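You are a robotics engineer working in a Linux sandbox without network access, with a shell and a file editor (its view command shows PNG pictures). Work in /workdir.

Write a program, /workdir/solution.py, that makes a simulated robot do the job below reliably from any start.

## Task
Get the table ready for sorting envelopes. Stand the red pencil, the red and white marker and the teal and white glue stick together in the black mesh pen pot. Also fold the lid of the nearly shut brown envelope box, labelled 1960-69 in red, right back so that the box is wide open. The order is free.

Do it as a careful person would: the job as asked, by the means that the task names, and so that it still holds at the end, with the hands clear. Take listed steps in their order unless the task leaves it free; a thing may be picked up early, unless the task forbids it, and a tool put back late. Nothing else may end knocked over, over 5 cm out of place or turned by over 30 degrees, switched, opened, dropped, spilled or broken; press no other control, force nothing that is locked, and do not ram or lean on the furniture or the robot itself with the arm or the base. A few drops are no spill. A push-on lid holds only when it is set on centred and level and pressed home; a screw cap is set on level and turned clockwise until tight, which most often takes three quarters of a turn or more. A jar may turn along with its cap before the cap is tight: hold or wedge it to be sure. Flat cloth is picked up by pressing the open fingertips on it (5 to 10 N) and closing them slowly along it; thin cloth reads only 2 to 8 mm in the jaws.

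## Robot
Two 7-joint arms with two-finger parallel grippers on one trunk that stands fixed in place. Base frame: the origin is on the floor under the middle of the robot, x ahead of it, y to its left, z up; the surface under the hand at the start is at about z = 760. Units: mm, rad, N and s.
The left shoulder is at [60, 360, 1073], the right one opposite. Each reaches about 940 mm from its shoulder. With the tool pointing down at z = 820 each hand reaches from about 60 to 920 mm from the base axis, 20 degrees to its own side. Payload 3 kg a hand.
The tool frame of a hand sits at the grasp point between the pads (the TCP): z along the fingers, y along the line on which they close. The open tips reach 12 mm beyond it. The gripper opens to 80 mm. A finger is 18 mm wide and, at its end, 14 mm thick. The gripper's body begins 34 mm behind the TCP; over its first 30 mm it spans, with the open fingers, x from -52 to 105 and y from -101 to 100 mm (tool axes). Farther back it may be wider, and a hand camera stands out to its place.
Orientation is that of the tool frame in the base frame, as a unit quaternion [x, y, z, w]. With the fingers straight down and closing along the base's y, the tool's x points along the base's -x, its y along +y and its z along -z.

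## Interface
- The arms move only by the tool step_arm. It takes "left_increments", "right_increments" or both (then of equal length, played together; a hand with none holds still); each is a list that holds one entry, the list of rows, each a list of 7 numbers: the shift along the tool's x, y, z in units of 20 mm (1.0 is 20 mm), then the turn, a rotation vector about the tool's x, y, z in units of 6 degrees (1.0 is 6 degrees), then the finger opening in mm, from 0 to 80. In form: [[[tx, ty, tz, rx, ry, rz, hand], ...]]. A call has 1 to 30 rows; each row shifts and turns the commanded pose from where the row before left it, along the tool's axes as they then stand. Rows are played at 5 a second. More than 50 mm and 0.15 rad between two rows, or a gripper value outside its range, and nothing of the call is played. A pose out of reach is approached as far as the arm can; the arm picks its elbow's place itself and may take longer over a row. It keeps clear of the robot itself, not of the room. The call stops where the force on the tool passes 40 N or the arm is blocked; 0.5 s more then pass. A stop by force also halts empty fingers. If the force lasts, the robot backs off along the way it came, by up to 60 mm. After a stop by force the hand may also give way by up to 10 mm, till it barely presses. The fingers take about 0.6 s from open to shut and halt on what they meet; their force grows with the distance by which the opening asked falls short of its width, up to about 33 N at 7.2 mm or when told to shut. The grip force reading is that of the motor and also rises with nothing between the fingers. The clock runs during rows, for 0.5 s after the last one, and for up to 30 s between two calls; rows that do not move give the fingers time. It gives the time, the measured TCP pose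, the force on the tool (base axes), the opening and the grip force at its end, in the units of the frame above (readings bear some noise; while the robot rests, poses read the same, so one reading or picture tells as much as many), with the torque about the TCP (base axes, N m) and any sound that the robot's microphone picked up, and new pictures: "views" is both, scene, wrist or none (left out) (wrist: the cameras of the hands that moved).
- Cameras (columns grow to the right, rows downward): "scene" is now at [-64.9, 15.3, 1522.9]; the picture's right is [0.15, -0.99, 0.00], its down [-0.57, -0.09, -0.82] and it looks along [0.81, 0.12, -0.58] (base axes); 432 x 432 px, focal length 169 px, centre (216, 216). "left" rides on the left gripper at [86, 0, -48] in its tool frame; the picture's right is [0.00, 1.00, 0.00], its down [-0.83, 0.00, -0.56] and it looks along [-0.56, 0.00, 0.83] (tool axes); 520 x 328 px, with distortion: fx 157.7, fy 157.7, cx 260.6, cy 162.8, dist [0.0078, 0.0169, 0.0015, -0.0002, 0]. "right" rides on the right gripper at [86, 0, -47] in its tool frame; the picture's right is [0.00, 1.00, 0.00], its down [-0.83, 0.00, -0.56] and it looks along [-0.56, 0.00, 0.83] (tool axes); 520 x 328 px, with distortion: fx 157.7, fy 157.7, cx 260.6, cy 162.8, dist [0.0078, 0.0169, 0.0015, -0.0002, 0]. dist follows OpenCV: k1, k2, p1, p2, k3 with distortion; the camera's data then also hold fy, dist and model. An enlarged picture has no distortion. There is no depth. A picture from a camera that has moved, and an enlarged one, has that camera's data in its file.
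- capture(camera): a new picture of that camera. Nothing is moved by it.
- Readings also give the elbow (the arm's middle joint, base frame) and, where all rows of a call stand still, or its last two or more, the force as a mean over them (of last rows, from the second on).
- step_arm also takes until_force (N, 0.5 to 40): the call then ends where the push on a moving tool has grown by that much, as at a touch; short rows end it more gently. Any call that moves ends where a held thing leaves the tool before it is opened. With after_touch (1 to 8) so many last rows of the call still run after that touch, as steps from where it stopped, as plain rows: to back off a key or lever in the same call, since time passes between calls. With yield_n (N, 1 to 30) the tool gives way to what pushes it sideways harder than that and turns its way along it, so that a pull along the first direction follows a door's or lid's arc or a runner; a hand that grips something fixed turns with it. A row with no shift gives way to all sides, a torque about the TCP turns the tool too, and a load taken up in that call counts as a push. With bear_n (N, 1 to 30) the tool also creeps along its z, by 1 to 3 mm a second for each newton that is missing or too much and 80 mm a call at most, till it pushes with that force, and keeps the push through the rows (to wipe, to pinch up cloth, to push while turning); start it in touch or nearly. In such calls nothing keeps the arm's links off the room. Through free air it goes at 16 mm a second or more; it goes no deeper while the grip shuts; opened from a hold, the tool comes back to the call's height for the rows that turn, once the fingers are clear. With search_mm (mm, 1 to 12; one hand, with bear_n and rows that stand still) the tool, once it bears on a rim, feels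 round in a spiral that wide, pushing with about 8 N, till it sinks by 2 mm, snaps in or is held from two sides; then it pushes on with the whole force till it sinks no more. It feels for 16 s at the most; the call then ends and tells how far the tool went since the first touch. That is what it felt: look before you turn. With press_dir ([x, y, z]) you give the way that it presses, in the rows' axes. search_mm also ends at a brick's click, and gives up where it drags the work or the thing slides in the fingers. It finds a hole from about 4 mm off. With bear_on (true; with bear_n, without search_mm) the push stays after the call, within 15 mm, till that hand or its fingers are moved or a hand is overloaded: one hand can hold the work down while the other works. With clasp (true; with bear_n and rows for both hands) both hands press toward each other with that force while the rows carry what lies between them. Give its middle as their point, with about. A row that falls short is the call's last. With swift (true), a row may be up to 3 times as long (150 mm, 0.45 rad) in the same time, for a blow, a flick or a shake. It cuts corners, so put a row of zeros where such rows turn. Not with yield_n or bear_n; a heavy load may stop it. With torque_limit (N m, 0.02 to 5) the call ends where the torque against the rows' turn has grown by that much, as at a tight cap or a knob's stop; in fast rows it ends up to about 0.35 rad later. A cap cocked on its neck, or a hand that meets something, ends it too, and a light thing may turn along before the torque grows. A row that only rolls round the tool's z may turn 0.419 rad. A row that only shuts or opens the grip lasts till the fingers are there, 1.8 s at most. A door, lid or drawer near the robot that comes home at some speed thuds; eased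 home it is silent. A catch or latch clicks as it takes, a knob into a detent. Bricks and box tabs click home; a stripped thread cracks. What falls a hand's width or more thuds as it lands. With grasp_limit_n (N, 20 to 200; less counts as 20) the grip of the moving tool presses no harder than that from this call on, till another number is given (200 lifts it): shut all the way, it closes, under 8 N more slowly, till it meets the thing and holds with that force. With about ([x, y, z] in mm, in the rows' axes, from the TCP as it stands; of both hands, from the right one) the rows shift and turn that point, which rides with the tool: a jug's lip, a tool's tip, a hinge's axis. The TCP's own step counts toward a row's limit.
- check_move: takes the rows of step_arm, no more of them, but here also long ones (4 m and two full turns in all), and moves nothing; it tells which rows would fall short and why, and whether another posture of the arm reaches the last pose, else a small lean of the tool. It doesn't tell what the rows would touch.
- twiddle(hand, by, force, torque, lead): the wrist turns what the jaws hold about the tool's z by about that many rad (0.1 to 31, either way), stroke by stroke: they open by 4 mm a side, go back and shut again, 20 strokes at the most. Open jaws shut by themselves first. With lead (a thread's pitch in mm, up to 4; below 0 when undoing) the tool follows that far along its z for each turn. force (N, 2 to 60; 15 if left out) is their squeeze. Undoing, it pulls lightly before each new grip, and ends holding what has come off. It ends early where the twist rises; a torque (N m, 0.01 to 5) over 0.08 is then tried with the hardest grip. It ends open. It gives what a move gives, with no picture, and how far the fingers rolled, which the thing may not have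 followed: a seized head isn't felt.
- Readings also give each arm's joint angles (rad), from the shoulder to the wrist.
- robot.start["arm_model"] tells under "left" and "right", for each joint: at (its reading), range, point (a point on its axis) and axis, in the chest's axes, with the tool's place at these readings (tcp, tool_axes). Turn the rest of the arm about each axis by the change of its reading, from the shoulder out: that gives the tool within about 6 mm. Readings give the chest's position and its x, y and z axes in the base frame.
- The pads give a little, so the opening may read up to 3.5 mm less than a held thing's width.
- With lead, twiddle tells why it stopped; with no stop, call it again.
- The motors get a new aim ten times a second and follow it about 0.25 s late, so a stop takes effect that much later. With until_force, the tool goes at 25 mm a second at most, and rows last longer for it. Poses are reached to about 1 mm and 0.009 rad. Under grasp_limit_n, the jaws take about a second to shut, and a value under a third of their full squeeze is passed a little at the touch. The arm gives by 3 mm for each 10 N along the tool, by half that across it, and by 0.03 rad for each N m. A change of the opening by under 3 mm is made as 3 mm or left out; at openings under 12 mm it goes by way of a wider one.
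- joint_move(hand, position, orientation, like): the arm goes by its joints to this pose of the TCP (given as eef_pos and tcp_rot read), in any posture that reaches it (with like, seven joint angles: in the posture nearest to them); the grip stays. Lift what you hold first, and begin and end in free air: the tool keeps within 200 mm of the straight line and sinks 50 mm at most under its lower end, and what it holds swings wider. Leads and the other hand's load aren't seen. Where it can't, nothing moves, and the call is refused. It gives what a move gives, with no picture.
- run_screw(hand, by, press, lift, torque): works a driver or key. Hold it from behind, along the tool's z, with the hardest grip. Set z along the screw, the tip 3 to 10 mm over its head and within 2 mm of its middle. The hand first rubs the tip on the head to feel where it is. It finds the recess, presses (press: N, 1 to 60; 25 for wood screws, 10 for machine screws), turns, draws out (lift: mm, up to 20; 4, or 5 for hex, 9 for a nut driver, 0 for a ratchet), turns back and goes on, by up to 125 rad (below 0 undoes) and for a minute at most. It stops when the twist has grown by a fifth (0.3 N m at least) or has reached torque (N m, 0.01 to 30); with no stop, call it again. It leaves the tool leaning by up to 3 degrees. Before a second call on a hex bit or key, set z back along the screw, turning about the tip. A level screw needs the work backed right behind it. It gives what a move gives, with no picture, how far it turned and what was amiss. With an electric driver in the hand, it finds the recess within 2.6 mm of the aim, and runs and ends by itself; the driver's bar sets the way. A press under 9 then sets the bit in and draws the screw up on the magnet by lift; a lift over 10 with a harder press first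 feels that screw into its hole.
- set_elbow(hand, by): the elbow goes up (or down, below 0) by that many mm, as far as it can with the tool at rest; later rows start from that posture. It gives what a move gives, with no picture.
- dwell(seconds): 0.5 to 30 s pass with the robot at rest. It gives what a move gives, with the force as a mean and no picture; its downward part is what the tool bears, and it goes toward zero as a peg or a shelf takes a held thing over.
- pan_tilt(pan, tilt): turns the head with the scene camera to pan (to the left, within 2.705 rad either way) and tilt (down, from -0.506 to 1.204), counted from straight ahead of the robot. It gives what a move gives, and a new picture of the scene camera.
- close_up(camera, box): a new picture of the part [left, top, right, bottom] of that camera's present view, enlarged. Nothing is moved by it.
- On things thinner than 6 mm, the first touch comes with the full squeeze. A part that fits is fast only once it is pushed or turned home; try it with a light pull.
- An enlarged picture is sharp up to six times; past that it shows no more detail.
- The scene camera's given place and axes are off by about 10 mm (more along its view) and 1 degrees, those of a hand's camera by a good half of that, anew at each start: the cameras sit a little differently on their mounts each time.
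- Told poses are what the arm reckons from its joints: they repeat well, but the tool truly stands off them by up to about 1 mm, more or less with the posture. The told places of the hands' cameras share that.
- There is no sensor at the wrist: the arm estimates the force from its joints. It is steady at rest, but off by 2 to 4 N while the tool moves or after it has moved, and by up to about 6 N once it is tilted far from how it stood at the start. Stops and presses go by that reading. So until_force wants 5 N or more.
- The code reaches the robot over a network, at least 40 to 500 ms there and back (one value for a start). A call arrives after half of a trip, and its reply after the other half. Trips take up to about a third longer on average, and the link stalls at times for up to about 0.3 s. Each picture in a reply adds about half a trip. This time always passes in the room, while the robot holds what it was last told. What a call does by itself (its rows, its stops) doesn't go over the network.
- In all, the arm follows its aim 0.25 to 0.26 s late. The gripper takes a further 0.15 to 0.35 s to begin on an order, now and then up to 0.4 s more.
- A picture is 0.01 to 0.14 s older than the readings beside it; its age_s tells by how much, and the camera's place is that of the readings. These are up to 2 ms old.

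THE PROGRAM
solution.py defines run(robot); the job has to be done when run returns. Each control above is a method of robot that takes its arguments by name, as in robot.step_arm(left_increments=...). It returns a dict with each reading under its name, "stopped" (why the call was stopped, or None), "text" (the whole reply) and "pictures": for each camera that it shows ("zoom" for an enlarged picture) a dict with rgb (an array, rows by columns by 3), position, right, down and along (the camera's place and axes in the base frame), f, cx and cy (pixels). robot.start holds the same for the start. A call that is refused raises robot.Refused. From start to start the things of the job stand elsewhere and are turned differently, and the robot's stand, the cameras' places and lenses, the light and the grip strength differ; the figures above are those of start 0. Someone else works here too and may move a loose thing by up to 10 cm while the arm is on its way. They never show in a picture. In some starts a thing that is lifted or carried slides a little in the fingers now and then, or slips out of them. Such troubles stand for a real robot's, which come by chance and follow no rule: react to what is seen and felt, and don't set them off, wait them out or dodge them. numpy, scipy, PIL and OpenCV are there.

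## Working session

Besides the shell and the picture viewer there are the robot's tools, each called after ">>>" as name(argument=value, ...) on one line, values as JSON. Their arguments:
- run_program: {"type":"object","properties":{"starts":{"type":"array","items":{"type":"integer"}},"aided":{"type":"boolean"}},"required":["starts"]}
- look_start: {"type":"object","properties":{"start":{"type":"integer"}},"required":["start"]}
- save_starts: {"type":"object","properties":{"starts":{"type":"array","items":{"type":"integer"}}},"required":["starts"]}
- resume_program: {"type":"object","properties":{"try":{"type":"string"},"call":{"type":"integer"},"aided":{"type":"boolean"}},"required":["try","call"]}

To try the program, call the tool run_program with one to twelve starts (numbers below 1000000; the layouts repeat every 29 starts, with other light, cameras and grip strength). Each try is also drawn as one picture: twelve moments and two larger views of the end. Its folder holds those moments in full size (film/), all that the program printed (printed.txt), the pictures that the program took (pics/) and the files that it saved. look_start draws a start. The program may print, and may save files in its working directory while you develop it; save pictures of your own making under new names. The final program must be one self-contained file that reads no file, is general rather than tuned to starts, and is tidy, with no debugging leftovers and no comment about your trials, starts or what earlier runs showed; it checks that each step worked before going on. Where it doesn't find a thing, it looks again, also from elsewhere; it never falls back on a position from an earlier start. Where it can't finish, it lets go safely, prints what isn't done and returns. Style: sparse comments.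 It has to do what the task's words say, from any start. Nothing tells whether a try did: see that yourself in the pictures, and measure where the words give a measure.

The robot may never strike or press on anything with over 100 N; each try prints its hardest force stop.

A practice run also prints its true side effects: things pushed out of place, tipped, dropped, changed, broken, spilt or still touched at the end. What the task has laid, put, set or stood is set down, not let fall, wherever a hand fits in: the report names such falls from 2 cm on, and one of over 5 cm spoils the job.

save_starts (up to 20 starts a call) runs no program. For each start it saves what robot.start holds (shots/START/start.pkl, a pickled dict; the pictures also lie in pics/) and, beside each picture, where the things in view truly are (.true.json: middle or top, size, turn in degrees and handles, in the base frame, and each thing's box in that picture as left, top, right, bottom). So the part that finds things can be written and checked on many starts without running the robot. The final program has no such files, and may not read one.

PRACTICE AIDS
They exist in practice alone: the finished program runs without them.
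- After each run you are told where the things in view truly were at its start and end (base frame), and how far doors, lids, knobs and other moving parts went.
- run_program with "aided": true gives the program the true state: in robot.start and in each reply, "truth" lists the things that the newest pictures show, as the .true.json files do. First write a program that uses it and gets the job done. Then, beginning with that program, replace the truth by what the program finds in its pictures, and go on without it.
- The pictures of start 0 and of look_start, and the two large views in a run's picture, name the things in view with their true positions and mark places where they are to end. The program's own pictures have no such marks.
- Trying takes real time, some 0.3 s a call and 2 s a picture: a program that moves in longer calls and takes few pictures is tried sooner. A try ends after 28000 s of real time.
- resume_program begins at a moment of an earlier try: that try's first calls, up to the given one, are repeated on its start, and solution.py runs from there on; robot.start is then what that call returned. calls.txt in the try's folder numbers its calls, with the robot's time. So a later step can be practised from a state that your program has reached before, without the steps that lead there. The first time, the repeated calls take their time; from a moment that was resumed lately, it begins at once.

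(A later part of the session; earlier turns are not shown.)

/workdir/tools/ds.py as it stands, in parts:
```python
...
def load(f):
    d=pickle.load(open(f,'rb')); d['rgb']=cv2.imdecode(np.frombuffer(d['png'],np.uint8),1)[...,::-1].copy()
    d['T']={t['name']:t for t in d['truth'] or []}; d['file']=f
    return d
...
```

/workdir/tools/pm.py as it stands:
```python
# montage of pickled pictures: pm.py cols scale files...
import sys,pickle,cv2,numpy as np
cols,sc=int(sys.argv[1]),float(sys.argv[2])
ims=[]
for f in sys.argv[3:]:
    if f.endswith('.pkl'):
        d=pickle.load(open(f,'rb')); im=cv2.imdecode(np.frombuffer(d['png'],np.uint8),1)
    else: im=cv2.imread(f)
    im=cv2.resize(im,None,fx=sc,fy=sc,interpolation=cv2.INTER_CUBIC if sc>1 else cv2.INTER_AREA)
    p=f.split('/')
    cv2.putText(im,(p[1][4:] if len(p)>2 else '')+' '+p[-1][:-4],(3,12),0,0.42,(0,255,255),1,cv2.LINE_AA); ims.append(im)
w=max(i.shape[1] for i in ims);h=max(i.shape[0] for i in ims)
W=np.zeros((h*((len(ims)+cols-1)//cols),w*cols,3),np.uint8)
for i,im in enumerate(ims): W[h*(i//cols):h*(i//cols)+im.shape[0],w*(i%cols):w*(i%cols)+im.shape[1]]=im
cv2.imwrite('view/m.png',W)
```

>>> run_program(starts=[2,3,5,6,7,8,9,10,11,12,20,25], aided=true)

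```text
start 2: the program ran to its end; ended at 852 s after 635 calls; force stops 0; side effects: none; picture: runs/013_start2/film.png
truly, at the start (base frame, mm): glue stick middle [544.0, 91.0, 808.0], turned -1.0 degrees; pen pot middle [425.0, -132.0, 809.0], turned -92.0 degrees; marker pen middle [347.0, 4.0, 769.0], turned 53.0 degrees; pencil middle [582.0, -168.0, 764.0], turned -77.0 degrees; sixties envelope box lid middle [839.0, 35.0, 907.0], turned to 18.2 degrees (shut 0.0, open 178.0)
truly, at the end (base frame, mm): glue stick middle [573.0, -33.0, 772.0], turned 62.0 degrees; pen pot middle [425.0, -132.0, 809.0], turned -92.0 degrees; marker pen middle [426.0, -131.0, 831.0], turned -116.0 degrees; pencil middle [582.0, -168.0, 764.0], turned -77.0 degrees; sixties envelope box lid middle [839.0, 254.0, 894.0], turned to 180.1 degrees (shut 0.0, open 178.0)
truly, parts that move: sixties envelope box lid turns from 0 (shut) to 178 (open) degrees: 18.2 at the start, 18.2 to 180.1 on the way, 180.1 at the end
he commanded pose is now the measured one
[55 t=85.7] recover
[55 t=85.7] setdown
the glue stick slipped out of the fingers
[70] glue l [567. -31.] 26 relay
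[78] glue l [567. -31.] 26 relay
[85] glue l [568. -30.] 26 relay
[92] glue l [568. -30.] 26 relay
[99] glue l [569. -30.] 26 relay
[106] glue l [569. -30.] 26 relay
the glue stick could not be grasped
[113 t=162.1] recover
[128] glue l [569. -31.] 26 relay
[136] glue l [569. -31.] 26 relay
[143] glue l [569. -31.] 26 relay
[150] glue l [570. -31.] 26 relay
[157] glue l [569. -31.] 26 relay
[164] glue l [570. -31.] 26 relay
the glue stick could not be grasped
[171 t=236.7] recover
[186] glue l [570. -31.] 26 relay
[194] glue l [570. -31.] 26 relay
[201] glue l [570. -31.] 26 relay
[208] glue l [570. -31.] 26 relay
[215] glue l [570. -31.] 26 relay
[222] glue l [571. -31.] 26 relay
the glue stick could not be grasped
[229 t=312.1] recover
[269] mark l [376.  42.] 44 
[277] mark l [414. 119.] 44 
no way to grasp the pencil
[306 t=443.9] recover
no way to grasp the pencil
[319 t=455.7] recover
no way to grasp the pencil
[332 t=470.4] recover
no way to grasp the pencil
[345 t=484.8] recover
[358] glue l [571. -31.] 26 relay
[366] glue l [571. -31.] 26 relay
[373] glue l [571. -31.] 26 relay
[380] glue l [571. -31.] 26 relay
[387] glue l [571. -31.] 26 relay
[394] glue l [571. -32.] 26 relay
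the glue stick could not be grasped
[401 t=560.6] recover
[416] glue l [572. -32.] 26 relay
[424] glue l [572. -32.] 26 relay
[431] glue l [572. -31.] 26 relay
[438] glue l [572. -31.] 26 relay
[445] glue l [572. -32.] 26 relay
[452] glue l [572. -32.] 26 relay
the glue stick could not be grasped
[459 t=637.5] recover
[474] glue l [572. -32.] 26 relay
[482] glue l [572. -32.] 26 relay
[489] glue l [572. -32.] 26 relay
[496] glue l [573. -32.] 26 relay
[503] glue l [573. -32.] 26 relay
[510] glue l [573. -32.] 26 relay
the glue stick could not be grasped
[517 t=712.2] recover
[532] glue l [573. -32.] 26 relay
[540] glue l [573. -32.] 26 relay
[547] glue l [573. -33.] 26 relay
[554] glue l [573. -32.] 26 relay
[561] glue l [573. -32.] 26 relay
[568] glue l [573. -33.] 26 relay
the glue stick could not be grasped
[575 t=787.1] recover
no way to grasp the pencil
[590 t=801.2] recover
no way to grasp the pencil
[603 t=815.8] recover
no way to grasp the pencil
[616 t=830.5] recover
no way to grasp the pencil
[629 t=845.2] recover
Not done: the glue stick is not in the pen pot; the pencil is not in the pen pot
real 775 cpu 16

start 3: the program ran to its end; ended at 1471 s after 1005 calls; force stops 1, the hardest at 40 N; side effects: none; picture: runs/013_start3/film.png
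truly, at the start (base frame, mm): glue stick middle [524.0, -20.0, 808.0], turned -86.0 degrees; pen pot middle [306.0, -219.0, 809.0], turned -149.0 degrees; marker pen middle [381.0, -50.0, 769.0], turned -81.0 degrees; pencil middle [385.0, 119.0, 764.0], turned 71.0 degrees; sixties envelope box lid middle [789.0, 35.0, 907.0], turned to 18.2 degrees (shut 0.0, open 178.0); first-day cover stack middle [645.0, -138.0, 820.0], turned -88.0 degrees; first-day cover stack middle [656.0, -138.0, 820.0], turned -88.0 degrees; first-day cover stack middle [670.0, -137.0, 820.0], turned -88.0 degrees; first-day cover stack middle [686.0, -137.0, 820.0], turned -88.0 degrees; first-day cover stack middle [699.0, -137.0, 820.0], turned -88.0 degrees; first-day cover stack middle [711.0, -136.0, 820.0], turned -88.0 degrees; first-day cover stack middle [725.0, -136.0, 820.0], turned -88.0 degrees; first-day cover stack middle [738.0, -136.0, 820.0], turned -88.0 degrees; first-day cover middle [744.0, -135.0, 821.0], turned -88.0 degrees; first-day cover stack middle [752.0, -135.0, 820.0], turned -88.0 degrees; first-day cover stack middle [629.0, 372.0, 820.0], turned -91.0 degrees
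truly, at the end (base frame, mm): glue stick middle [414.0, -62.0, 772.0], turned -166.0 degrees; pen pot middle [306.0, -219.0, 809.0], turned -149.0 degrees; marker pen middle [318.0, -241.0, 832.0], turned 116.0 degrees; pencil middle [293.0, -210.0, 835.0], turned -24.0 degrees; sixties envelope box lid middle [790.0, 254.0, 894.0], turned to 180.1 degrees (shut 0.0, open 178.0)
truly, parts that move: sixties envelope box lid turns from 0 (shut) to 178 (open) degrees: 18.2 at the start, 18.2 to 180.1 on the way, 180.1 at the end
39.] 26 
the glue stick could not be grasped
[246 t=340.7] recover
[286] mark l [374.  -3.] 26 
[294] mark l [374.  -3.] 26 
[301] mark l [374.  -3.] 26 
[308] mark l [374.  -3.] 26 
[315] mark l [374.  -3.] 26 
[322] mark l [374.  -3.] 26 
the marker could not be grasped
[329 t=483.4] recover
[343] mark l [374.  -3.] 26 
[351] mark l [374.  -3.] 26 
[358] mark l [374.  -3.] 26 
[365] mark l [374.  -3.] 26 
[372] mark l [374.  -3.] 26 
[379] mark l [374.  -3.] 26 
the marker could not be grasped
[386 t=572.7] recover
[400] mark l [374.  -3.] 26 
[408] mark l [374.  -3.] 26 
[415] mark l [374.  -3.] 26 
[422] mark l [374.  -3.] 26 
[429] mark l [374.  -3.] 26 
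[436] mark l [374.  -3.] 26 
the marker could not be grasped
[443 t=660.1] recover
[457] mark l [374.  -3.] 26 
[465] mark l [374.  -3.] 26 
[472] mark l [374.  -3.] 26 
[479] mark l [374.  -3.] 26 
[486] mark l [374.  -3.] 26 
[493] mark l [374.  -3.] 26 
the marker could not be grasped
[500 t=747.2] recover
[514] penc l [405. 176.] 44 
[522] penc r [454.  43.] 35 
[555] glue l [449. -48.] 26 
[567] glue l [449. -48.] 26 
[578] glue l [449. -48.] 26 
[589] glue l [449. -48.] 26 
[600] glue l [449. -48.] 26 
[611] glue l [449. -48.] 26 
the glue stick could not be grasped
[622 t=938.0] recover
[637] glue l [449. -48.] 26 
[649] glue l [449. -48.] 26 
[660] glue l [449. -48.] 26 
[671] glue l [449. -48.] 26 
[682] glue l [449. -48.] 26 
[693] glue l [449. -48.] 26 
the glue stick could not be grasped
[704 t=1046.1] recover
[719] glue l [449. -48.] 26 
[731] glue l [449. -48.] 26 
[742] glue l [449. -48.] 26 
[753] glue l [449. -48.] 26 
[764] glue l [449. -48.] 26 
[775] glue l [449. -48.] 26 
the glue stick could not be grasped
[786 t=1156.5] recover
[801] glue l [449. -48.] 26 
[813] glue l [449. -48.] 26 
[824] glue l [449. -48.] 26 
[835] glue l [449. -48.] 26 
[846] glue l [449. -48.] 26 
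[857] glue l [449. -48.] 26 
the glue stick could not be grasped
[868 t=1264.5] recover
[883] mark l [374.  -3.] 44 
[891] mark l [374.  -3.] 44 
[898] mark l [374.  -3.] 44 
[905] mark l [374.  -3.] 44 
[912] mark l [374.  -3.] 44 
[919] mark l [374.  -3.] 44 
the marker could not be grasped
[926 t=1347.7] recover
[940] mark l [374.  -3.] 44 
[948] mark l [374.  -3.] 44 
[955] mark l [374.  -3.] 44 
[962] mark l [374.  -3.] 44 
[969] mark l [374.  -3.] 44 
   held 986 marker centre in tool [26.9  1.  39.3] was [29.6  0.  37.1] tilt 70 gap 16.0 18.7
Not done: the glue stick is not in the pen pot
real 1163 cpu 23

start 5: the program ran to its end; ended at 352 s after 244 calls; force stops 0; side effects: glue stick on the floor; glue stick was dropped, not set down; picture: runs/013_start5/film.png
truly, at the start (base frame, mm): glue stick middle [306.0, 228.0, 808.0], turned -54.0 degrees; pen pot middle [379.0, -289.0, 809.0], turned -110.0 degrees; marker pen middle [579.0, -132.0, 769.0], turned 48.0 degrees; pencil middle [512.0, 34.0, 764.0], turned -77.0 degrees; sixties envelope box lid middle [839.0, -65.0, 907.0], turned to 18.2 degrees (shut 0.0, open 178.0); first-day cover stack middle [695.0, -238.0, 820.0], turned -88.0 degrees; first-day cover stack middle [706.0, -238.0, 820.0], turned -88.0 degrees; first-day cover stack middle [720.0, -237.0, 820.0], turned -88.0 degrees; first-day cover stack middle [736.0, -237.0, 820.0], turned -88.0 degrees
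truly, at the end (base frame, mm): pen pot middle [379.0, -289.0, 809.0], turned -110.0 degrees; marker pen middle [375.0, -292.0, 831.0], turned -152.0 degrees; pencil middle [404.0, -268.0, 850.0], turned -146.0 degrees; sixties envelope box lid middle [840.0, 154.0, 894.0], turned to 180.1 degrees (shut 0.0, open 178.0)
truly, parts that move: sixties envelope box lid turns from 0 (shut) to 178 (open) degrees: 18.2 at the start, 18.2 to 180.1 on the way, 180.1 at the end
[39] glue r [306. 228.] 0 relay
[49 t=78.1] setdown
   [53] step_arm stopped: stopped in row 7 (right hand): the held thing left the tool; the commanded pose is now the measured one
   [53] heard thud
the right arm was stopped: stopped in row 7 (right hand): the held thing left the tool; the commanded pose is now the measured one
[53 t=82.0] recover
   [54] heard thud
[54 t=83.1] setdown
the glue stick slipped out of the fingers
no way to grasp the glue stick
[68 t=96.0] recover
no way to grasp the glue stick
[81 t=110.4] recover
no way to grasp the glue stick
[94 t=124.8] recover
[133] mark l [ 547. -167.] 35 
   held 152 marker centre in tool [34.4  0.6 35. ] was [35.3  0.  32.8] tilt 93 gap 16.0 0.0
[162] penc l [499.  92.] 44 
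no way to grasp the glue stick
[196 t=298.2] recover
no way to grasp the glue stick
[209 t=309.8] recover
no way to grasp the glue stick
[222 t=324.3] recover
no way to grasp the glue stick
[235 t=338.9] recover
Not done: the glue stick is not in the pen pot
real 405 cpu 5

start 6: the program ran to its end; ended at 281 s after 157 calls; force stops 1, the hardest at 40 N; side effects: none; picture: runs/013_start6/film.png
truly, at the start (base frame, mm): glue stick middle [554.0, 262.0, 808.0], turned -106.0 degrees; pen pot middle [480.0, -180.0, 809.0], turned 110.0 degrees; marker pen middle [376.0, -60.0, 769.0], turned 90.0 degrees; pencil middle [494.0, -47.0, 764.0], turned -41.0 degrees; sixties envelope box lid middle [839.0, 35.0, 907.0], turned to 18.2 degrees (shut 0.0, open 178.0); first-day cover stack middle [652.0, 372.0, 820.0], turned -91.0 degrees; first-day cover stack middle [665.0, 372.0, 820.0], turned -91.0 degrees; first-day cover stack middle [679.0, 372.0, 820.0], turned -91.0 degrees; first-day cover stack middle [692.0, 371.0, 820.0], turned -91.0 degrees; first-day cover stack middle [705.0, 371.0, 820.0], turned -91.0 degrees
truly, at the end (base frame, mm): glue stick middle [494.0, -194.0, 812.0], turned -149.0 degrees; pen pot middle [480.0, -180.0, 809.0], turned 110.0 degrees; marker pen middle [482.0, -163.0, 831.0], turned -86.0 degrees; pencil middle [450.0, -186.0, 849.0], turned 13.0 degrees; sixties envelope box lid middle [840.0, 254.0, 894.0], turned to 180.1 degrees (shut 0.0, open 178.0)
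truly, parts that move: sixties envelope box lid turns from 0 (shut) to 178 (open) degrees: 18.2 at the start, 18.2 to 180.1 on the way, 180.1 at the end
[39] glue l [554. 262.] 0 
[95] mark l [376. -12.] 44 
[126] penc r [449.  -8.] 44 
   [133] step_arm stopped: stopped in row 6 (right hand): the force on the tool passed its limit at 40 N (the readings are from after the stop); the commanded pose is now the measured one
Done.
real 330 cpu 2

start 7: the program ran to its end; ended at 308 s after 165 calls; force stops 0; side effects: none; picture: runs/013_start7/film.png
truly, at the start (base frame, mm): glue stick middle [412.0, 250.0, 808.0], turned -100.0 degrees; pen pot middle [329.0, -203.0, 809.0], turned -136.0 degrees; marker pen middle [394.0, 3.0, 769.0], turned 96.0 degrees; pencil middle [323.0, 154.0, 764.0], turned 77.0 degrees; sixties envelope box lid middle [789.0, 35.0, 907.0], turned to 18.2 degrees (shut 0.0, open 178.0)
truly, at the end (base frame, mm): glue stick middle [317.0, -185.0, 812.0], turned -85.0 degrees; pen pot middle [329.0, -203.0, 809.0], turned -136.0 degrees; marker pen middle [341.0, -222.0, 832.0], turned -60.0 degrees; pencil middle [306.0, -225.0, 849.0], turned 42.0 degrees; sixties envelope box lid middle [790.0, 254.0, 894.0], turned to 180.1 degrees (shut 0.0, open 178.0)
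truly, parts that move: sixties envelope box lid turns from 0 (shut) to 178 (open) degrees: 18.2 at the start, 18.2 to 180.1 on the way, 180.1 at the end
[39] glue l [412. 250.] 0 
[95] mark r [389.  50.] 35 
[123] penc l [310.  96.] 44 
[133] penc l [326.  16.] 44 
Done.
real 353 cpu 2

start 8: the program ran to its end; ended at 1279 s after 859 calls; force stops 0; side effects: none; picture: runs/013_start8/film.png
truly, at the start (base frame, mm): glue stick middle [406.0, 148.0, 808.0], turned 130.0 degrees; pen pot middle [331.0, -189.0, 809.0], turned -1.0 degrees; marker pen middle [317.0, -47.0, 769.0], turned 162.0 degrees; pencil middle [527.0, -171.0, 764.0], turned -137.0 degrees; sixties envelope box lid middle [789.0, 35.0, 907.0], turned to 18.2 degrees (shut 0.0, open 178.0)
truly, at the end (base frame, mm): glue stick middle [478.0, 111.0, 773.0], turned 89.0 degrees; pen pot middle [331.0, -189.0, 809.0], turned -1.0 degrees; marker pen middle [331.0, -186.0, 831.0], turned -142.0 degrees; pencil middle [306.0, -208.0, 850.0], turned 38.0 degrees; sixties envelope box lid middle [790.0, 254.0, 894.0], turned to 180.1 degrees (shut 0.0, open 178.0)
truly, parts that move: sixties envelope box lid turns from 0 (shut) to 178 (open) degrees: 18.2 at the start, 18.2 to 180.1 on the way, 180.1 at the end
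rm was stopped: stopped in row 4 (left hand): the held thing left the tool; the commanded pose is now the measured one
[351 t=535.9] recover
[351 t=535.9] setdown
the marker slipped out of the fingers
[366] mark l [270. -34.] 44 
[395] penc l [ 502. -194.] 0 relay
[408 t=626.4] setdown
   [410] step_arm stopped: stopped in row 6 (left hand): the held thing left the tool; the commanded pose is now the measured one
   [410] heard thud
the left arm was stopped: stopped in row 6 (left hand): the held thing left the tool; the commanded pose is now the measured one
[410 t=628.8] recover
[410 t=628.8] setdown
the pencil slipped out of the fingers
[425] penc l [ 500. -192.] 0 relay
[436 t=664.5] setdown
   [438] step_arm stopped: stopped in row 5 (left hand): the held thing left the tool; the commanded pose is now the measured one
the left arm was stopped: stopped in row 5 (left hand): the held thing left the tool; the commanded pose is now the measured one
[438 t=666.5] recover
[438 t=666.5] setdown
the pencil slipped out of the fingers
[453] penc l [ 501. -194.] 0 relay
[464 t=703.6] setdown
[473] penc r [303.  53.] 44 
   [489] step_arm stopped: stopped in row 5 (right hand): the held thing left the tool; the commanded pose is now the measured one
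the right arm was stopped: stopped in row 5 (right hand): the held thing left the tool; the commanded pose is now the measured one
[489 t=753.9] recover
[490 t=755.0] setdown
the pencil slipped out of the fingers
[504] penc r [304.  53.] 44 
[533] glue l [477.  75.] 44 
[547] glue l [477.  75.] 44 
[558] glue l [477.  75.] 44 
[569] glue l [477.  75.] 44 
[580] glue l [477.  75.] 44 
[591] glue l [477.  75.] 44 
the glue stick could not be grasped
[602 t=922.0] recover
[617] glue l [477.  75.] 44 
[629] glue l [477.  75.] 44 
[640] glue l [477.  75.] 44 
[651] glue l [477.  75.] 44 
[662] glue l [477.  75.] 44 
[673] glue l [477.  75.] 44 
the glue stick could not be grasped
[684 t=1035.3] recover
[699] glue l [477.  75.] 44 
[711] glue l [477.  75.] 44 
[722] glue l [477.  75.] 44 
[733] glue l [477.  75.] 44 
[744] glue l [477.  75.] 44 
[755] glue l [477.  75.] 44 
the glue stick could not be grasped
[766 t=1150.7] recover
[781] glue l [477.  75.] 44 
[793] glue l [477.  75.] 44 
[804] glue l [477.  75.] 44 
[815] glue l [477.  75.] 44 
[826] glue l [477.  75.] 44 
[837] glue l [477.  75.] 44 
the glue stick could not be grasped
[848 t=1264.0] recover
Not done: the glue stick is not in the pen pot
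real 1086 cpu 17

start 9: the program ran to its end; ended at 431 s after 239 calls; force stops 0; side effects: none; picture: runs/013_start9/film.png
truly, at the start (base frame, mm): glue stick middle [523.0, 163.0, 808.0], turned 106.0 degrees; pen pot middle [558.0, -220.0, 809.0], turned 104.0 degrees; marker pen middle [590.0, -19.0, 769.0], turned -43.0 degrees; pencil middle [571.0, 214.0, 764.0], turned 89.0 degrees; sixties envelope box lid middle [889.0, 85.0, 907.0], turned to 18.2 degrees (shut 0.0, open 178.0)
truly, at the end (base frame, mm): glue stick middle [570.0, -229.0, 812.0], turned 76.0 degrees; pen pot middle [558.0, -220.0, 809.0], turned 104.0 degrees; marker pen middle [543.0, -208.0, 831.0], turned 147.0 degrees; pencil middle [629.0, 228.0, 764.0], turned 89.0 degrees; sixties envelope box lid middle [890.0, 304.0, 894.0], turned to 180.1 degrees (shut 0.0, open 178.0)
truly, parts that move: sixties envelope box lid turns from 0 (shut) to 178 (open) degrees: 18.2 at the start, 18.2 to 180.1 on the way, 180.1 at the end
[39] glue l [523. 163.] 0 
[49] glue l [523. 163.] 0 
[102] mark r [555.  13.] 44 
[130] penc l [570. 154.] 44 
no way to grasp the pencil
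[140 t=283.7] recover
no way to grasp the pencil
[155 t=304.3] recover
no way to grasp the pencil
[168 t=323.1] recover
no way to grasp the pencil
[181 t=341.9] recover
no way to grasp the pencil
[194 t=360.8] recover
no way to grasp the pencil
[207 t=379.4] recover
no way to grasp the pencil
[220 t=399.5] recover
no way to grasp the pencil
[233 t=419.6] recover
Not done: the pencil is not in the pen pot
real 411 cpu 5

start 10: the program ran to its end; ended at 255 s after 163 calls; force stops 0; side effects: none; picture: runs/013_start10/film.png
truly, at the start (base frame, mm): glue stick middle [514.0, 233.0, 808.0], turned -68.0 degrees; pen pot middle [553.0, -245.0, 809.0], turned -136.0 degrees; marker pen middle [346.0, -19.0, 769.0], turned 140.0 degrees; pencil middle [569.0, 49.0, 764.0], turned 49.0 degrees; sixties envelope box lid middle [839.0, 35.0, 907.0], turned to 18.2 degrees (shut 0.0, open 178.0); first-day cover stack middle [652.0, 372.0, 820.0], turned -91.0 degrees; first-day cover stack middle [665.0, 372.0, 820.0], turned -91.0 degrees; first-day cover stack middle [679.0, 372.0, 820.0], turned -91.0 degrees; first-day cover stack middle [692.0, 371.0, 820.0], turned -91.0 degrees; first-day cover stack middle [705.0, 371.0, 820.0], turned -91.0 degrees; first-day cover stack middle [720.0, 371.0, 820.0], turned -91.0 degrees; first-day cover stack middle [734.0, 371.0, 820.0], turned -91.0 degrees; first-day cover stack middle [695.0, -138.0, 820.0], turned -88.0 degrees; first-day cover stack middle [745.0, 371.0, 820.0], turned -91.0 degrees; first-day cover stack middle [706.0, -138.0, 820.0], turned -88.0 degrees; first-day cover stack middle [757.0, 371.0, 820.0], turned -91.0 degrees
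truly, at the end (base frame, mm): glue stick middle [568.0, -252.0, 812.0], turned -98.0 degrees; pen pot middle [553.0, -245.0, 809.0], turned -136.0 degrees; marker pen middle [546.0, -226.0, 831.0], turned -94.0 degrees; pencil middle [526.0, -258.0, 849.0], turned 36.0 degrees; sixties envelope box lid middle [840.0, 254.0, 894.0], turned to 180.1 degrees (shut 0.0, open 178.0)
truly, parts that move: sixties envelope box lid turns from 0 (shut) to 178 (open) degrees: 18.2 at the start, 18.2 to 180.1 on the way, 180.1 at the end
[39] glue r [514. 233.] 0 
[91] mark l [382. -50.] 44 
[99] mark l [432. -50.] 35 
[128] penc l [530.   4.] 44 
Done.
real 298 cpu 2

start 11: the program ran to its end; ended at 271 s after 151 calls; force stops 0; side effects: none; picture: runs/013_start11/film.png
truly, at the start (base frame, mm): glue stick middle [372.0, 192.0, 808.0], turned -170.0 degrees; pen pot middle [527.0, -438.0, 809.0], turned 85.0 degrees; marker pen middle [387.0, -86.0, 769.0], turned 102.0 degrees; pencil middle [419.0, 171.0, 764.0], turned 83.0 degrees; sixties envelope box lid middle [889.0, 35.0, 907.0], turned to 18.2 degrees (shut 0.0, open 178.0)
truly, at the end (base frame, mm): glue stick middle [529.0, -454.0, 812.0], turned 115.0 degrees; pen pot middle [527.0, -438.0, 809.0], turned 85.0 degrees; marker pen middle [532.0, -420.0, 831.0], turned 126.0 degrees; pencil middle [498.0, -428.0, 849.0], turned -17.0 degrees; sixties envelope box lid middle [889.0, 253.0, 894.0], turned to 180.1 degrees (shut 0.0, open 178.0)
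truly, parts that move: sixties envelope box lid turns from 0 (shut) to 178 (open) degrees: 18.2 at the start, 18.2 to 180.1 on the way, 180.1 at the end; scanner power key slides from 0 (shut) to 2 (open) mm: -0 at the start, -0 to -0 on the way, -0 at the end; seventies envelope box lid turns from 0 (shut) to 178 (open) degrees: 212 at the start, 212 to 212 on the way, 212 at the end
[39] glue r [372. 192.] 0 
[91] mark r [377. -40.] 44 
[119] penc r [412. 111.] 44 
Done.
real 305 cpu 2

start 12: the program ran to its end; ended at 288 s after 177 calls; force stops 0; side effects: none; picture: runs/013_start12/film.png
truly, at the start (base frame, mm): glue stick middle [375.0, 351.0, 808.0], turned 149.0 degrees; pen pot middle [296.0, 6.0, 809.0], turned -145.0 degrees; marker pen middle [507.0, -19.0, 769.0], turned -75.0 degrees; pencil middle [474.0, 185.0, 764.0], turned 51.0 degrees; sixties envelope box lid middle [789.0, 85.0, 907.0], turned to 18.2 degrees (shut 0.0, open 178.0); first-day cover stack middle [602.0, 422.0, 820.0], turned -91.0 degrees; first-day cover stack middle [615.0, 422.0, 820.0], turned -91.0 degrees; first-day cover stack middle [629.0, 422.0, 820.0], turned -91.0 degrees; first-day cover stack middle [642.0, 421.0, 820.0], turned -91.0 degrees; first-day cover stack middle [655.0, 421.0, 820.0], turned -91.0 degrees; first-day cover stack middle [670.0, 421.0, 820.0], turned -91.0 degrees; first-day cover stack middle [684.0, 421.0, 820.0], turned -91.0 degrees; first-day cover stack middle [695.0, 421.0, 820.0], turned -91.0 degrees; first-day cover stack middle [707.0, 421.0, 820.0], turned -91.0 degrees
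truly, at the end (base frame, mm): glue stick middle [312.0, 2.0, 812.0], turned 133.0 degrees; pen pot middle [296.0, 6.0, 809.0], turned -145.0 degrees; marker pen middle [286.0, 20.0, 831.0], turned 130.0 degrees; pencil middle [277.0, -18.0, 849.0], turned 53.0 degrees; sixties envelope box lid middle [790.0, 304.0, 894.0], turned to 180.1 degrees (shut 0.0, open 178.0)
truly, parts that move: sixties envelope box lid turns from 0 (shut) to 178 (open) degrees: 18.2 at the start, 18.2 to 180.1 on the way, 180.1 at the end; seventies envelope box lid turns from 0 (shut) to 178 (open) degrees: 212 at the start, 212 to 212 on the way, 212 at the end
[39] glue r [375. 351.] 0 
[93] mark l [494.  31.] 44 relay
[104 t=168.6] setdown
[113] mark l [449. -86.] 44 
[142] penc l [436. 138.] 26 
Done.
real 322 cpu 3

start 20: the program ran to its end; ended at 374 s after 218 calls; force stops 0; side effects: none; picture: runs/013_start20/film.png
truly, at the start (base frame, mm): glue stick middle [344.0, 311.0, 808.0], turned -84.0 degrees; pen pot middle [476.0, -301.0, 809.0], turned 78.0 degrees; marker pen middle [394.0, 18.0, 769.0], turned 72.0 degrees; pencil middle [572.0, -168.0, 764.0], turned 14.0 degrees; sixties envelope box lid middle [839.0, 35.0, 907.0], turned to 18.2 degrees (shut 0.0, open 178.0); first-day cover stack middle [695.0, -138.0, 820.0], turned -88.0 degrees; first-day cover stack middle [652.0, 372.0, 820.0], turned -91.0 degrees
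truly, at the end (base frame, mm): glue stick middle [464.0, -322.0, 812.0], turned 153.0 degrees; pen pot middle [475.0, -302.0, 809.0], turned 78.0 degrees; marker pen middle [481.0, -291.0, 831.0], turned -124.0 degrees; pencil middle [452.0, -309.0, 839.0], turned 70.0 degrees; sixties envelope box lid middle [840.0, 254.0, 894.0], turned to 180.1 degrees (shut 0.0, open 178.0)
truly, parts that move: sixties envelope box lid turns from 0 (shut) to 178 (open) degrees: 18.2 at the start, 18.2 to 180.1 on the way, 180.1 at the end
[39] glue r [344. 311.] 0 
   [58] step_arm stopped: stopped in row 9 (right hand): the held thing left the tool; the commanded pose is now the measured one
the glue stick slipped out of the fingers
[58 t=96.4] recover
[98] mark l [379. -27.] 44 
[128] penc l [ 572. -168.] 0 relay
   [141] step_arm stopped: stopped in row 4 (left hand): the held thing left the tool; the commanded pose is now the measured one
the left arm was stopped: stopped in row 4 (left hand): the held thing left the tool; the commanded pose is now the measured one
[141 t=251.4] recover
[141 t=251.4] setdown
the pencil slipped out of the fingers
[156] penc l [ 572. -167.] 0 relay
[167 t=290.9] setdown
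   [171] step_arm stopped: stopped in row 7 (left hand): the held thing left the tool; the commanded pose is now the measured one
   [171] heard thud
the left arm was stopped: stopped in row 7 (left hand): the held thing left the tool; the commanded pose is now the measured one
[171 t=295.9] recover
[171 t=295.9] setdown
the pencil slipped out of the fingers
[185] penc l [408. -77.] 44 
Done.
real 392 cpu 4

start 25: the program ran to its end; ended at 325 s after 179 calls; force stops 1, the hardest at 40 N; side effects: none; picture: runs/013_start25/film.png
truly, at the start (base frame, mm): glue stick middle [579.0, 298.0, 808.0], turned -178.0 degrees; pen pot middle [477.0, -84.0, 809.0], turned -138.0 degrees; marker pen middle [617.0, -65.0, 769.0], turned -94.0 degrees; pencil middle [594.0, 33.0, 764.0], turned 6.0 degrees; sixties envelope box lid middle [889.0, 35.0, 907.0], turned to 18.2 degrees (shut 0.0, open 178.0); first-day cover stack middle [702.0, 372.0, 820.0], turned -91.0 degrees; first-day cover stack middle [715.0, 372.0, 820.0], turned -91.0 degrees; first-day cover stack middle [729.0, 372.0, 820.0], turned -91.0 degrees
truly, at the end (base frame, mm): glue stick middle [493.0, -91.0, 812.0], turned 154.0 degrees; pen pot middle [477.0, -84.0, 809.0], turned -138.0 degrees; marker pen middle [474.0, -68.0, 831.0], turned 109.0 degrees; pencil middle [451.0, -100.0, 849.0], turned 21.0 degrees; sixties envelope box lid middle [889.0, 254.0, 894.0], turned to 180.1 degrees (shut 0.0, open 178.0)
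truly, parts that move: sixties envelope box lid turns from 0 (shut) to 178 (open) degrees: 18.2 at the start, 18.2 to 180.1 on the way, 180.1 at the end
[39] glue l [579. 298.] 0 
[95] mark r [ 614. -112.] 44 
[124] penc l [594.  33.] 0 relay
[137 t=251.6] setdown
   [142] step_arm stopped: stopped in row 10 (left hand): the force on the tool passed its limit at 40 N (the readings are from after the stop); the commanded pose is now the measured one
[145] penc r [513.  90.] 44 
Done.
real 336 cpu 3
```

```bash
cd /workdir && cat > tools/slips.py <<'E'
import sys,glob,pickle,numpy as np
from scipy.spatial.transform import Rotation as R
N=['glue stick','marker pen','pencil']
for r in sys.argv[1:]:
    try: log=pickle.load(open(r+'/log.pk','rb'))
    except Exception: continue
    for i,(n,name,kw,s,tr,stop,tag) in enumerate(log):
        if stop and 'left the tool' in stop:
            arm='left' if 'left hand' in stop else 'right'
            j=i-1
            while j>0 and log[j][3][arm+'_gripper_force']>15: j-=1
            g=log[j+1][3]; p=log[i-1][3]
            print(r[5:],n,tag,arm,'row',stop.split()[3],'t since grip %.1f'%(s['time_s']-g['time_s']),'grip at',np.round(g[arm+'_eef_pos']),'call from',np.round(p[arm+'_eef_pos']),'stop at',np.round(s[arm+'_eef_pos']),'gap',g[arm+'_finger_gap'],p[arm+'_finger_gap'],s[arm+'_finger_gap'],'F',p[arm+'_gripper_force'])
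E
python tools/slips.py runs/013_*; python - <<'E'
import pickle,numpy as np
from scipy.spatial.transform import Rotation as R
log=pickle.load(open('/workdir/runs/013_start20/log.pk','rb'))
for n,name,kw,s,tr,stop,tag in log[47:62]:
    T={t['name']:t for t in tr or []}
    print(n,name,s['time_s'],np.round(s['right_eef_pos']),s['right_finger_gap'],s['right_gripper_force'],T.get('glue stick',{}).get('centre'),T.get('glue stick',{}).get('tilt'),tag)
E
grep -n "held\|stopped in" runs/013_start{2,3,8}/printed.txt | cut -c1-170 | head -30
```

```text
013_start2 55 insert-glue left row 6 t since grip 4.7 grip at [544.  91. 853.] call from [544.  91. 976.] stop at [480. -37. 976.] gap 23.7 23.7 0.0 F 38.0
013_start20 58 insert-glue right row 9 t since grip 14.4 grip at [344. 311. 852.] call from [ 473. -306.  972.] stop at [ 473. -306.  931.] gap 23.7 23.7 0.0 F 41.8
013_start20 141 stand-pencil left row 4 t since grip 1.5 grip at [ 572. -168.  772.] call from [ 572. -168.  772.] stop at [ 572. -168.  802.] gap 6.0 6.0 0.0 F 41.6
013_start20 171 setdown left row 7 t since grip 6.6 grip at [ 572. -167.  772.] call from [ 572. -168.  937.] stop at [443. -53. 939.] gap 5.8 5.8 0.0 F 42.2
013_start3 53 insert-glue left row 3 t since grip 3.0 grip at [524. -20. 852.] call from [524. -20. 882.] stop at [524. -20. 949.] gap 23.8 23.8 0.0 F 35.8
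013_start3 82 insert-glue left row 6 t since grip 5.2 grip at [525. -20. 852.] call from [524. -20. 989.] stop at [ 412. -125.  990.] gap 23.8 23.1 0.0 F 36.0
013_start5 53 setdown right row 7 t since grip 5.3 grip at [305. 227. 852.] call from [305. 228. 975.] stop at [358.  72. 977.] gap 23.8 23.8 0.0 F 35.4
013_start8 55 insert-glue left row 4 t since grip 5.0 grip at [406. 148. 852.] call from [406. 148. 976.] stop at [386.  63. 971.] gap 23.8 23.8 0.0 F 24.7
013_start8 351 stand-marker left row 4 t since grip 1.6 grip at [272. -33. 775.] call from [272. -33. 775.] stop at [272. -32. 805.] gap 19.4 19.4 0.0 F 25.3
013_start8 410 setdown left row 6 t since grip 4.0 grip at [ 501. -194.  772.] call from [ 501. -194.  802.] stop at [ 502. -194.  938.] gap 6.1 6.1 0.0 F 25.0
013_start8 438 setdown left row 5 t since grip 3.5 grip at [ 499. -192.  773.] call from [ 499. -192.  803.] stop at [ 500. -192.  907.] gap 5.4 5.4 0.0 F 24.6
013_start8 489 insert-pencil right row 5 t since grip 3.4 grip at [303.  52. 775.] call from [303.  52. 805.] stop at [303.  52. 893.] gap 5.8 5.8 0.0 F 25.3
47 close_up 79.8 [344. 311. 852.] 75.9 0.0 [344.0, 311.0, 808.0] 0 lookagain-glue
48 step_arm 82.0 [344. 311. 852.] 23.7 42.1 [344.0, 311.0, 809.0] 0 stand-glue
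49 step_arm 83.5 [344. 311. 882.] 23.7 41.7 [344.0, 311.0, 839.0] 0 stand-glue
50 close_up 83.5 [344. 311. 882.] 23.7 41.7 [344.0, 311.0, 839.0] 0 checkhold
51 step_arm 85.5 [344. 311. 974.] 23.7 42.1 [344.0, 311.0, 931.0] 0 insert-glue
52 check_move 85.5 [344. 311. 974.] 23.7 42.1 [344.0, 311.0, 932.0] 0 insert-glue
53 step_arm 92.1 [ 475. -305.  969.] 23.7 42.0 [472.0, -310.0, 927.0] 7 insert-glue
54 close_up 92.1 [ 475. -305.  969.] 23.7 42.0 [472.0, -310.0, 927.0] 7 followpot
55 close_up 92.1 [ 475. -305.  969.] 23.7 42.0 [472.0, -310.0, 927.0] 7 checkhold
56 step_arm 93.7 [ 473. -306.  972.] 23.7 41.8 [470.0, -310.0, 929.0] 7 insert-glue
57 close_up 93.7 [ 473. -306.  972.] 23.7 41.8 [470.0, -310.0, 929.0] 7 checkhold
58 step_arm 96.4 [ 473. -306.  931.] 0.0 29.4 [464.0, -322.0, 813.0] 0 insert-glue
59 step_arm 97.6 [ 473. -306.  931.] 0.0 29.7 [464.0, -322.0, 812.0] 0 recover
60 step_arm 98.7 [ 474. -303.  956.] 0.0 29.5 [464.0, -322.0, 812.0] 0 recover
61 step_arm 100.1 [ 475. -303. 1060.] 0.0 29.4 [464.0, -322.0, 812.0] 0 recover
runs/013_start2/printed.txt:2:   [55] step_arm stopped: stopped in row 6 (left hand): the held thing left the tool; the commanded pose is now the measured one
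runs/013_start2/printed.txt:4:the left arm was stopped: stopped in row 6 (left hand): the held thing left the tool; the commanded pose is now the measured one
runs/013_start3/printed.txt:2:   [53] step_arm stopped: stopped in row 3 (left hand): the held thing left the tool; the commanded pose is now the measured one
runs/013_start3/printed.txt:3:the left arm was stopped: stopped in row 3 (left hand): the held thing left the tool; the commanded pose is now the measured one
runs/013_start3/printed.txt:8:   held 79 glue stick centre in tool [-0.3 -1.2 58.6] was [-0.3  0.  43.6] tilt 1 gap 23.1 79.9
runs/013_start3/printed.txt:9:   [82] step_arm stopped: stopped in row 6 (left hand): the held thing left the tool; the commanded pose is now the measured one
runs/013_start3/printed.txt:11:the left arm was stopped: stopped in row 6 (left hand): the held thing left the tool; the commanded pose is now the measured one
runs/013_start3/printed.txt:28:   [234] step_arm stopped: stopped in row 1 (left hand): the force on the tool passed its limit at 40 N (the readings are from after the st
runs/013_start3/printed.txt:111:   held 986 marker centre in tool [26.9  1.  39.3] was [29.6  0.  37.1] tilt 70 gap 16.0 18.7
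runs/013_start8/printed.txt:2:   [55] step_arm stopped: stopped in row 4 (left hand): the held thing left the tool; the commanded pose is now the measured one
runs/013_start8/printed.txt:4:the left arm was stopped: stopped in row 4 (left hand): the held thing left the tool; the commanded pose is now the measured one
runs/013_start8/printed.txt:33:   [351] step_arm stopped: stopped in row 4 (left hand): the held thing left the tool; the commanded pose is now the measured one
runs/013_start8/printed.txt:34:the left arm was stopped: stopped in row 4 (left hand): the held thing left the tool; the commanded pose is now the measured one
runs/013_start8/printed.txt:41:   [410] step_arm stopped: stopped in row 6 (left hand): the held thing left the tool; the commanded pose is now the measured one
runs/013_start8/printed.txt:43:the left arm was stopped: stopped in row 6 (left hand): the held thing left the tool; the commanded pose is now the measured one
runs/013_start8/printed.txt:49:   [438] step_arm stopped: stopped in row 5 (left hand): the held thing left the tool; the commanded pose is now the measured one
runs/013_start8/printed.txt:50:the left arm was stopped: stopped in row 5 (left hand): the held thing left the tool; the commanded pose is now the measured one
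runs/013_start8/printed.txt:57:   [489] step_arm stopped: stopped in row 5 (right hand): the held thing left the tool; the commanded pose is now the measured one
runs/013_start8/printed.txt:58:the right arm was stopped: stopped in row 5 (right hand): the held thing left the tool; the commanded pose is now the measured one
```

```bash
cd /workdir && python tools/pm.py 3 1 runs/013_start6/p0*_left_calibrate.pkl && python -c "
import cv2; print(cv2.__version__, hasattr(cv2,'SIFT_create'))"
```

```text
4.12.0 True
```

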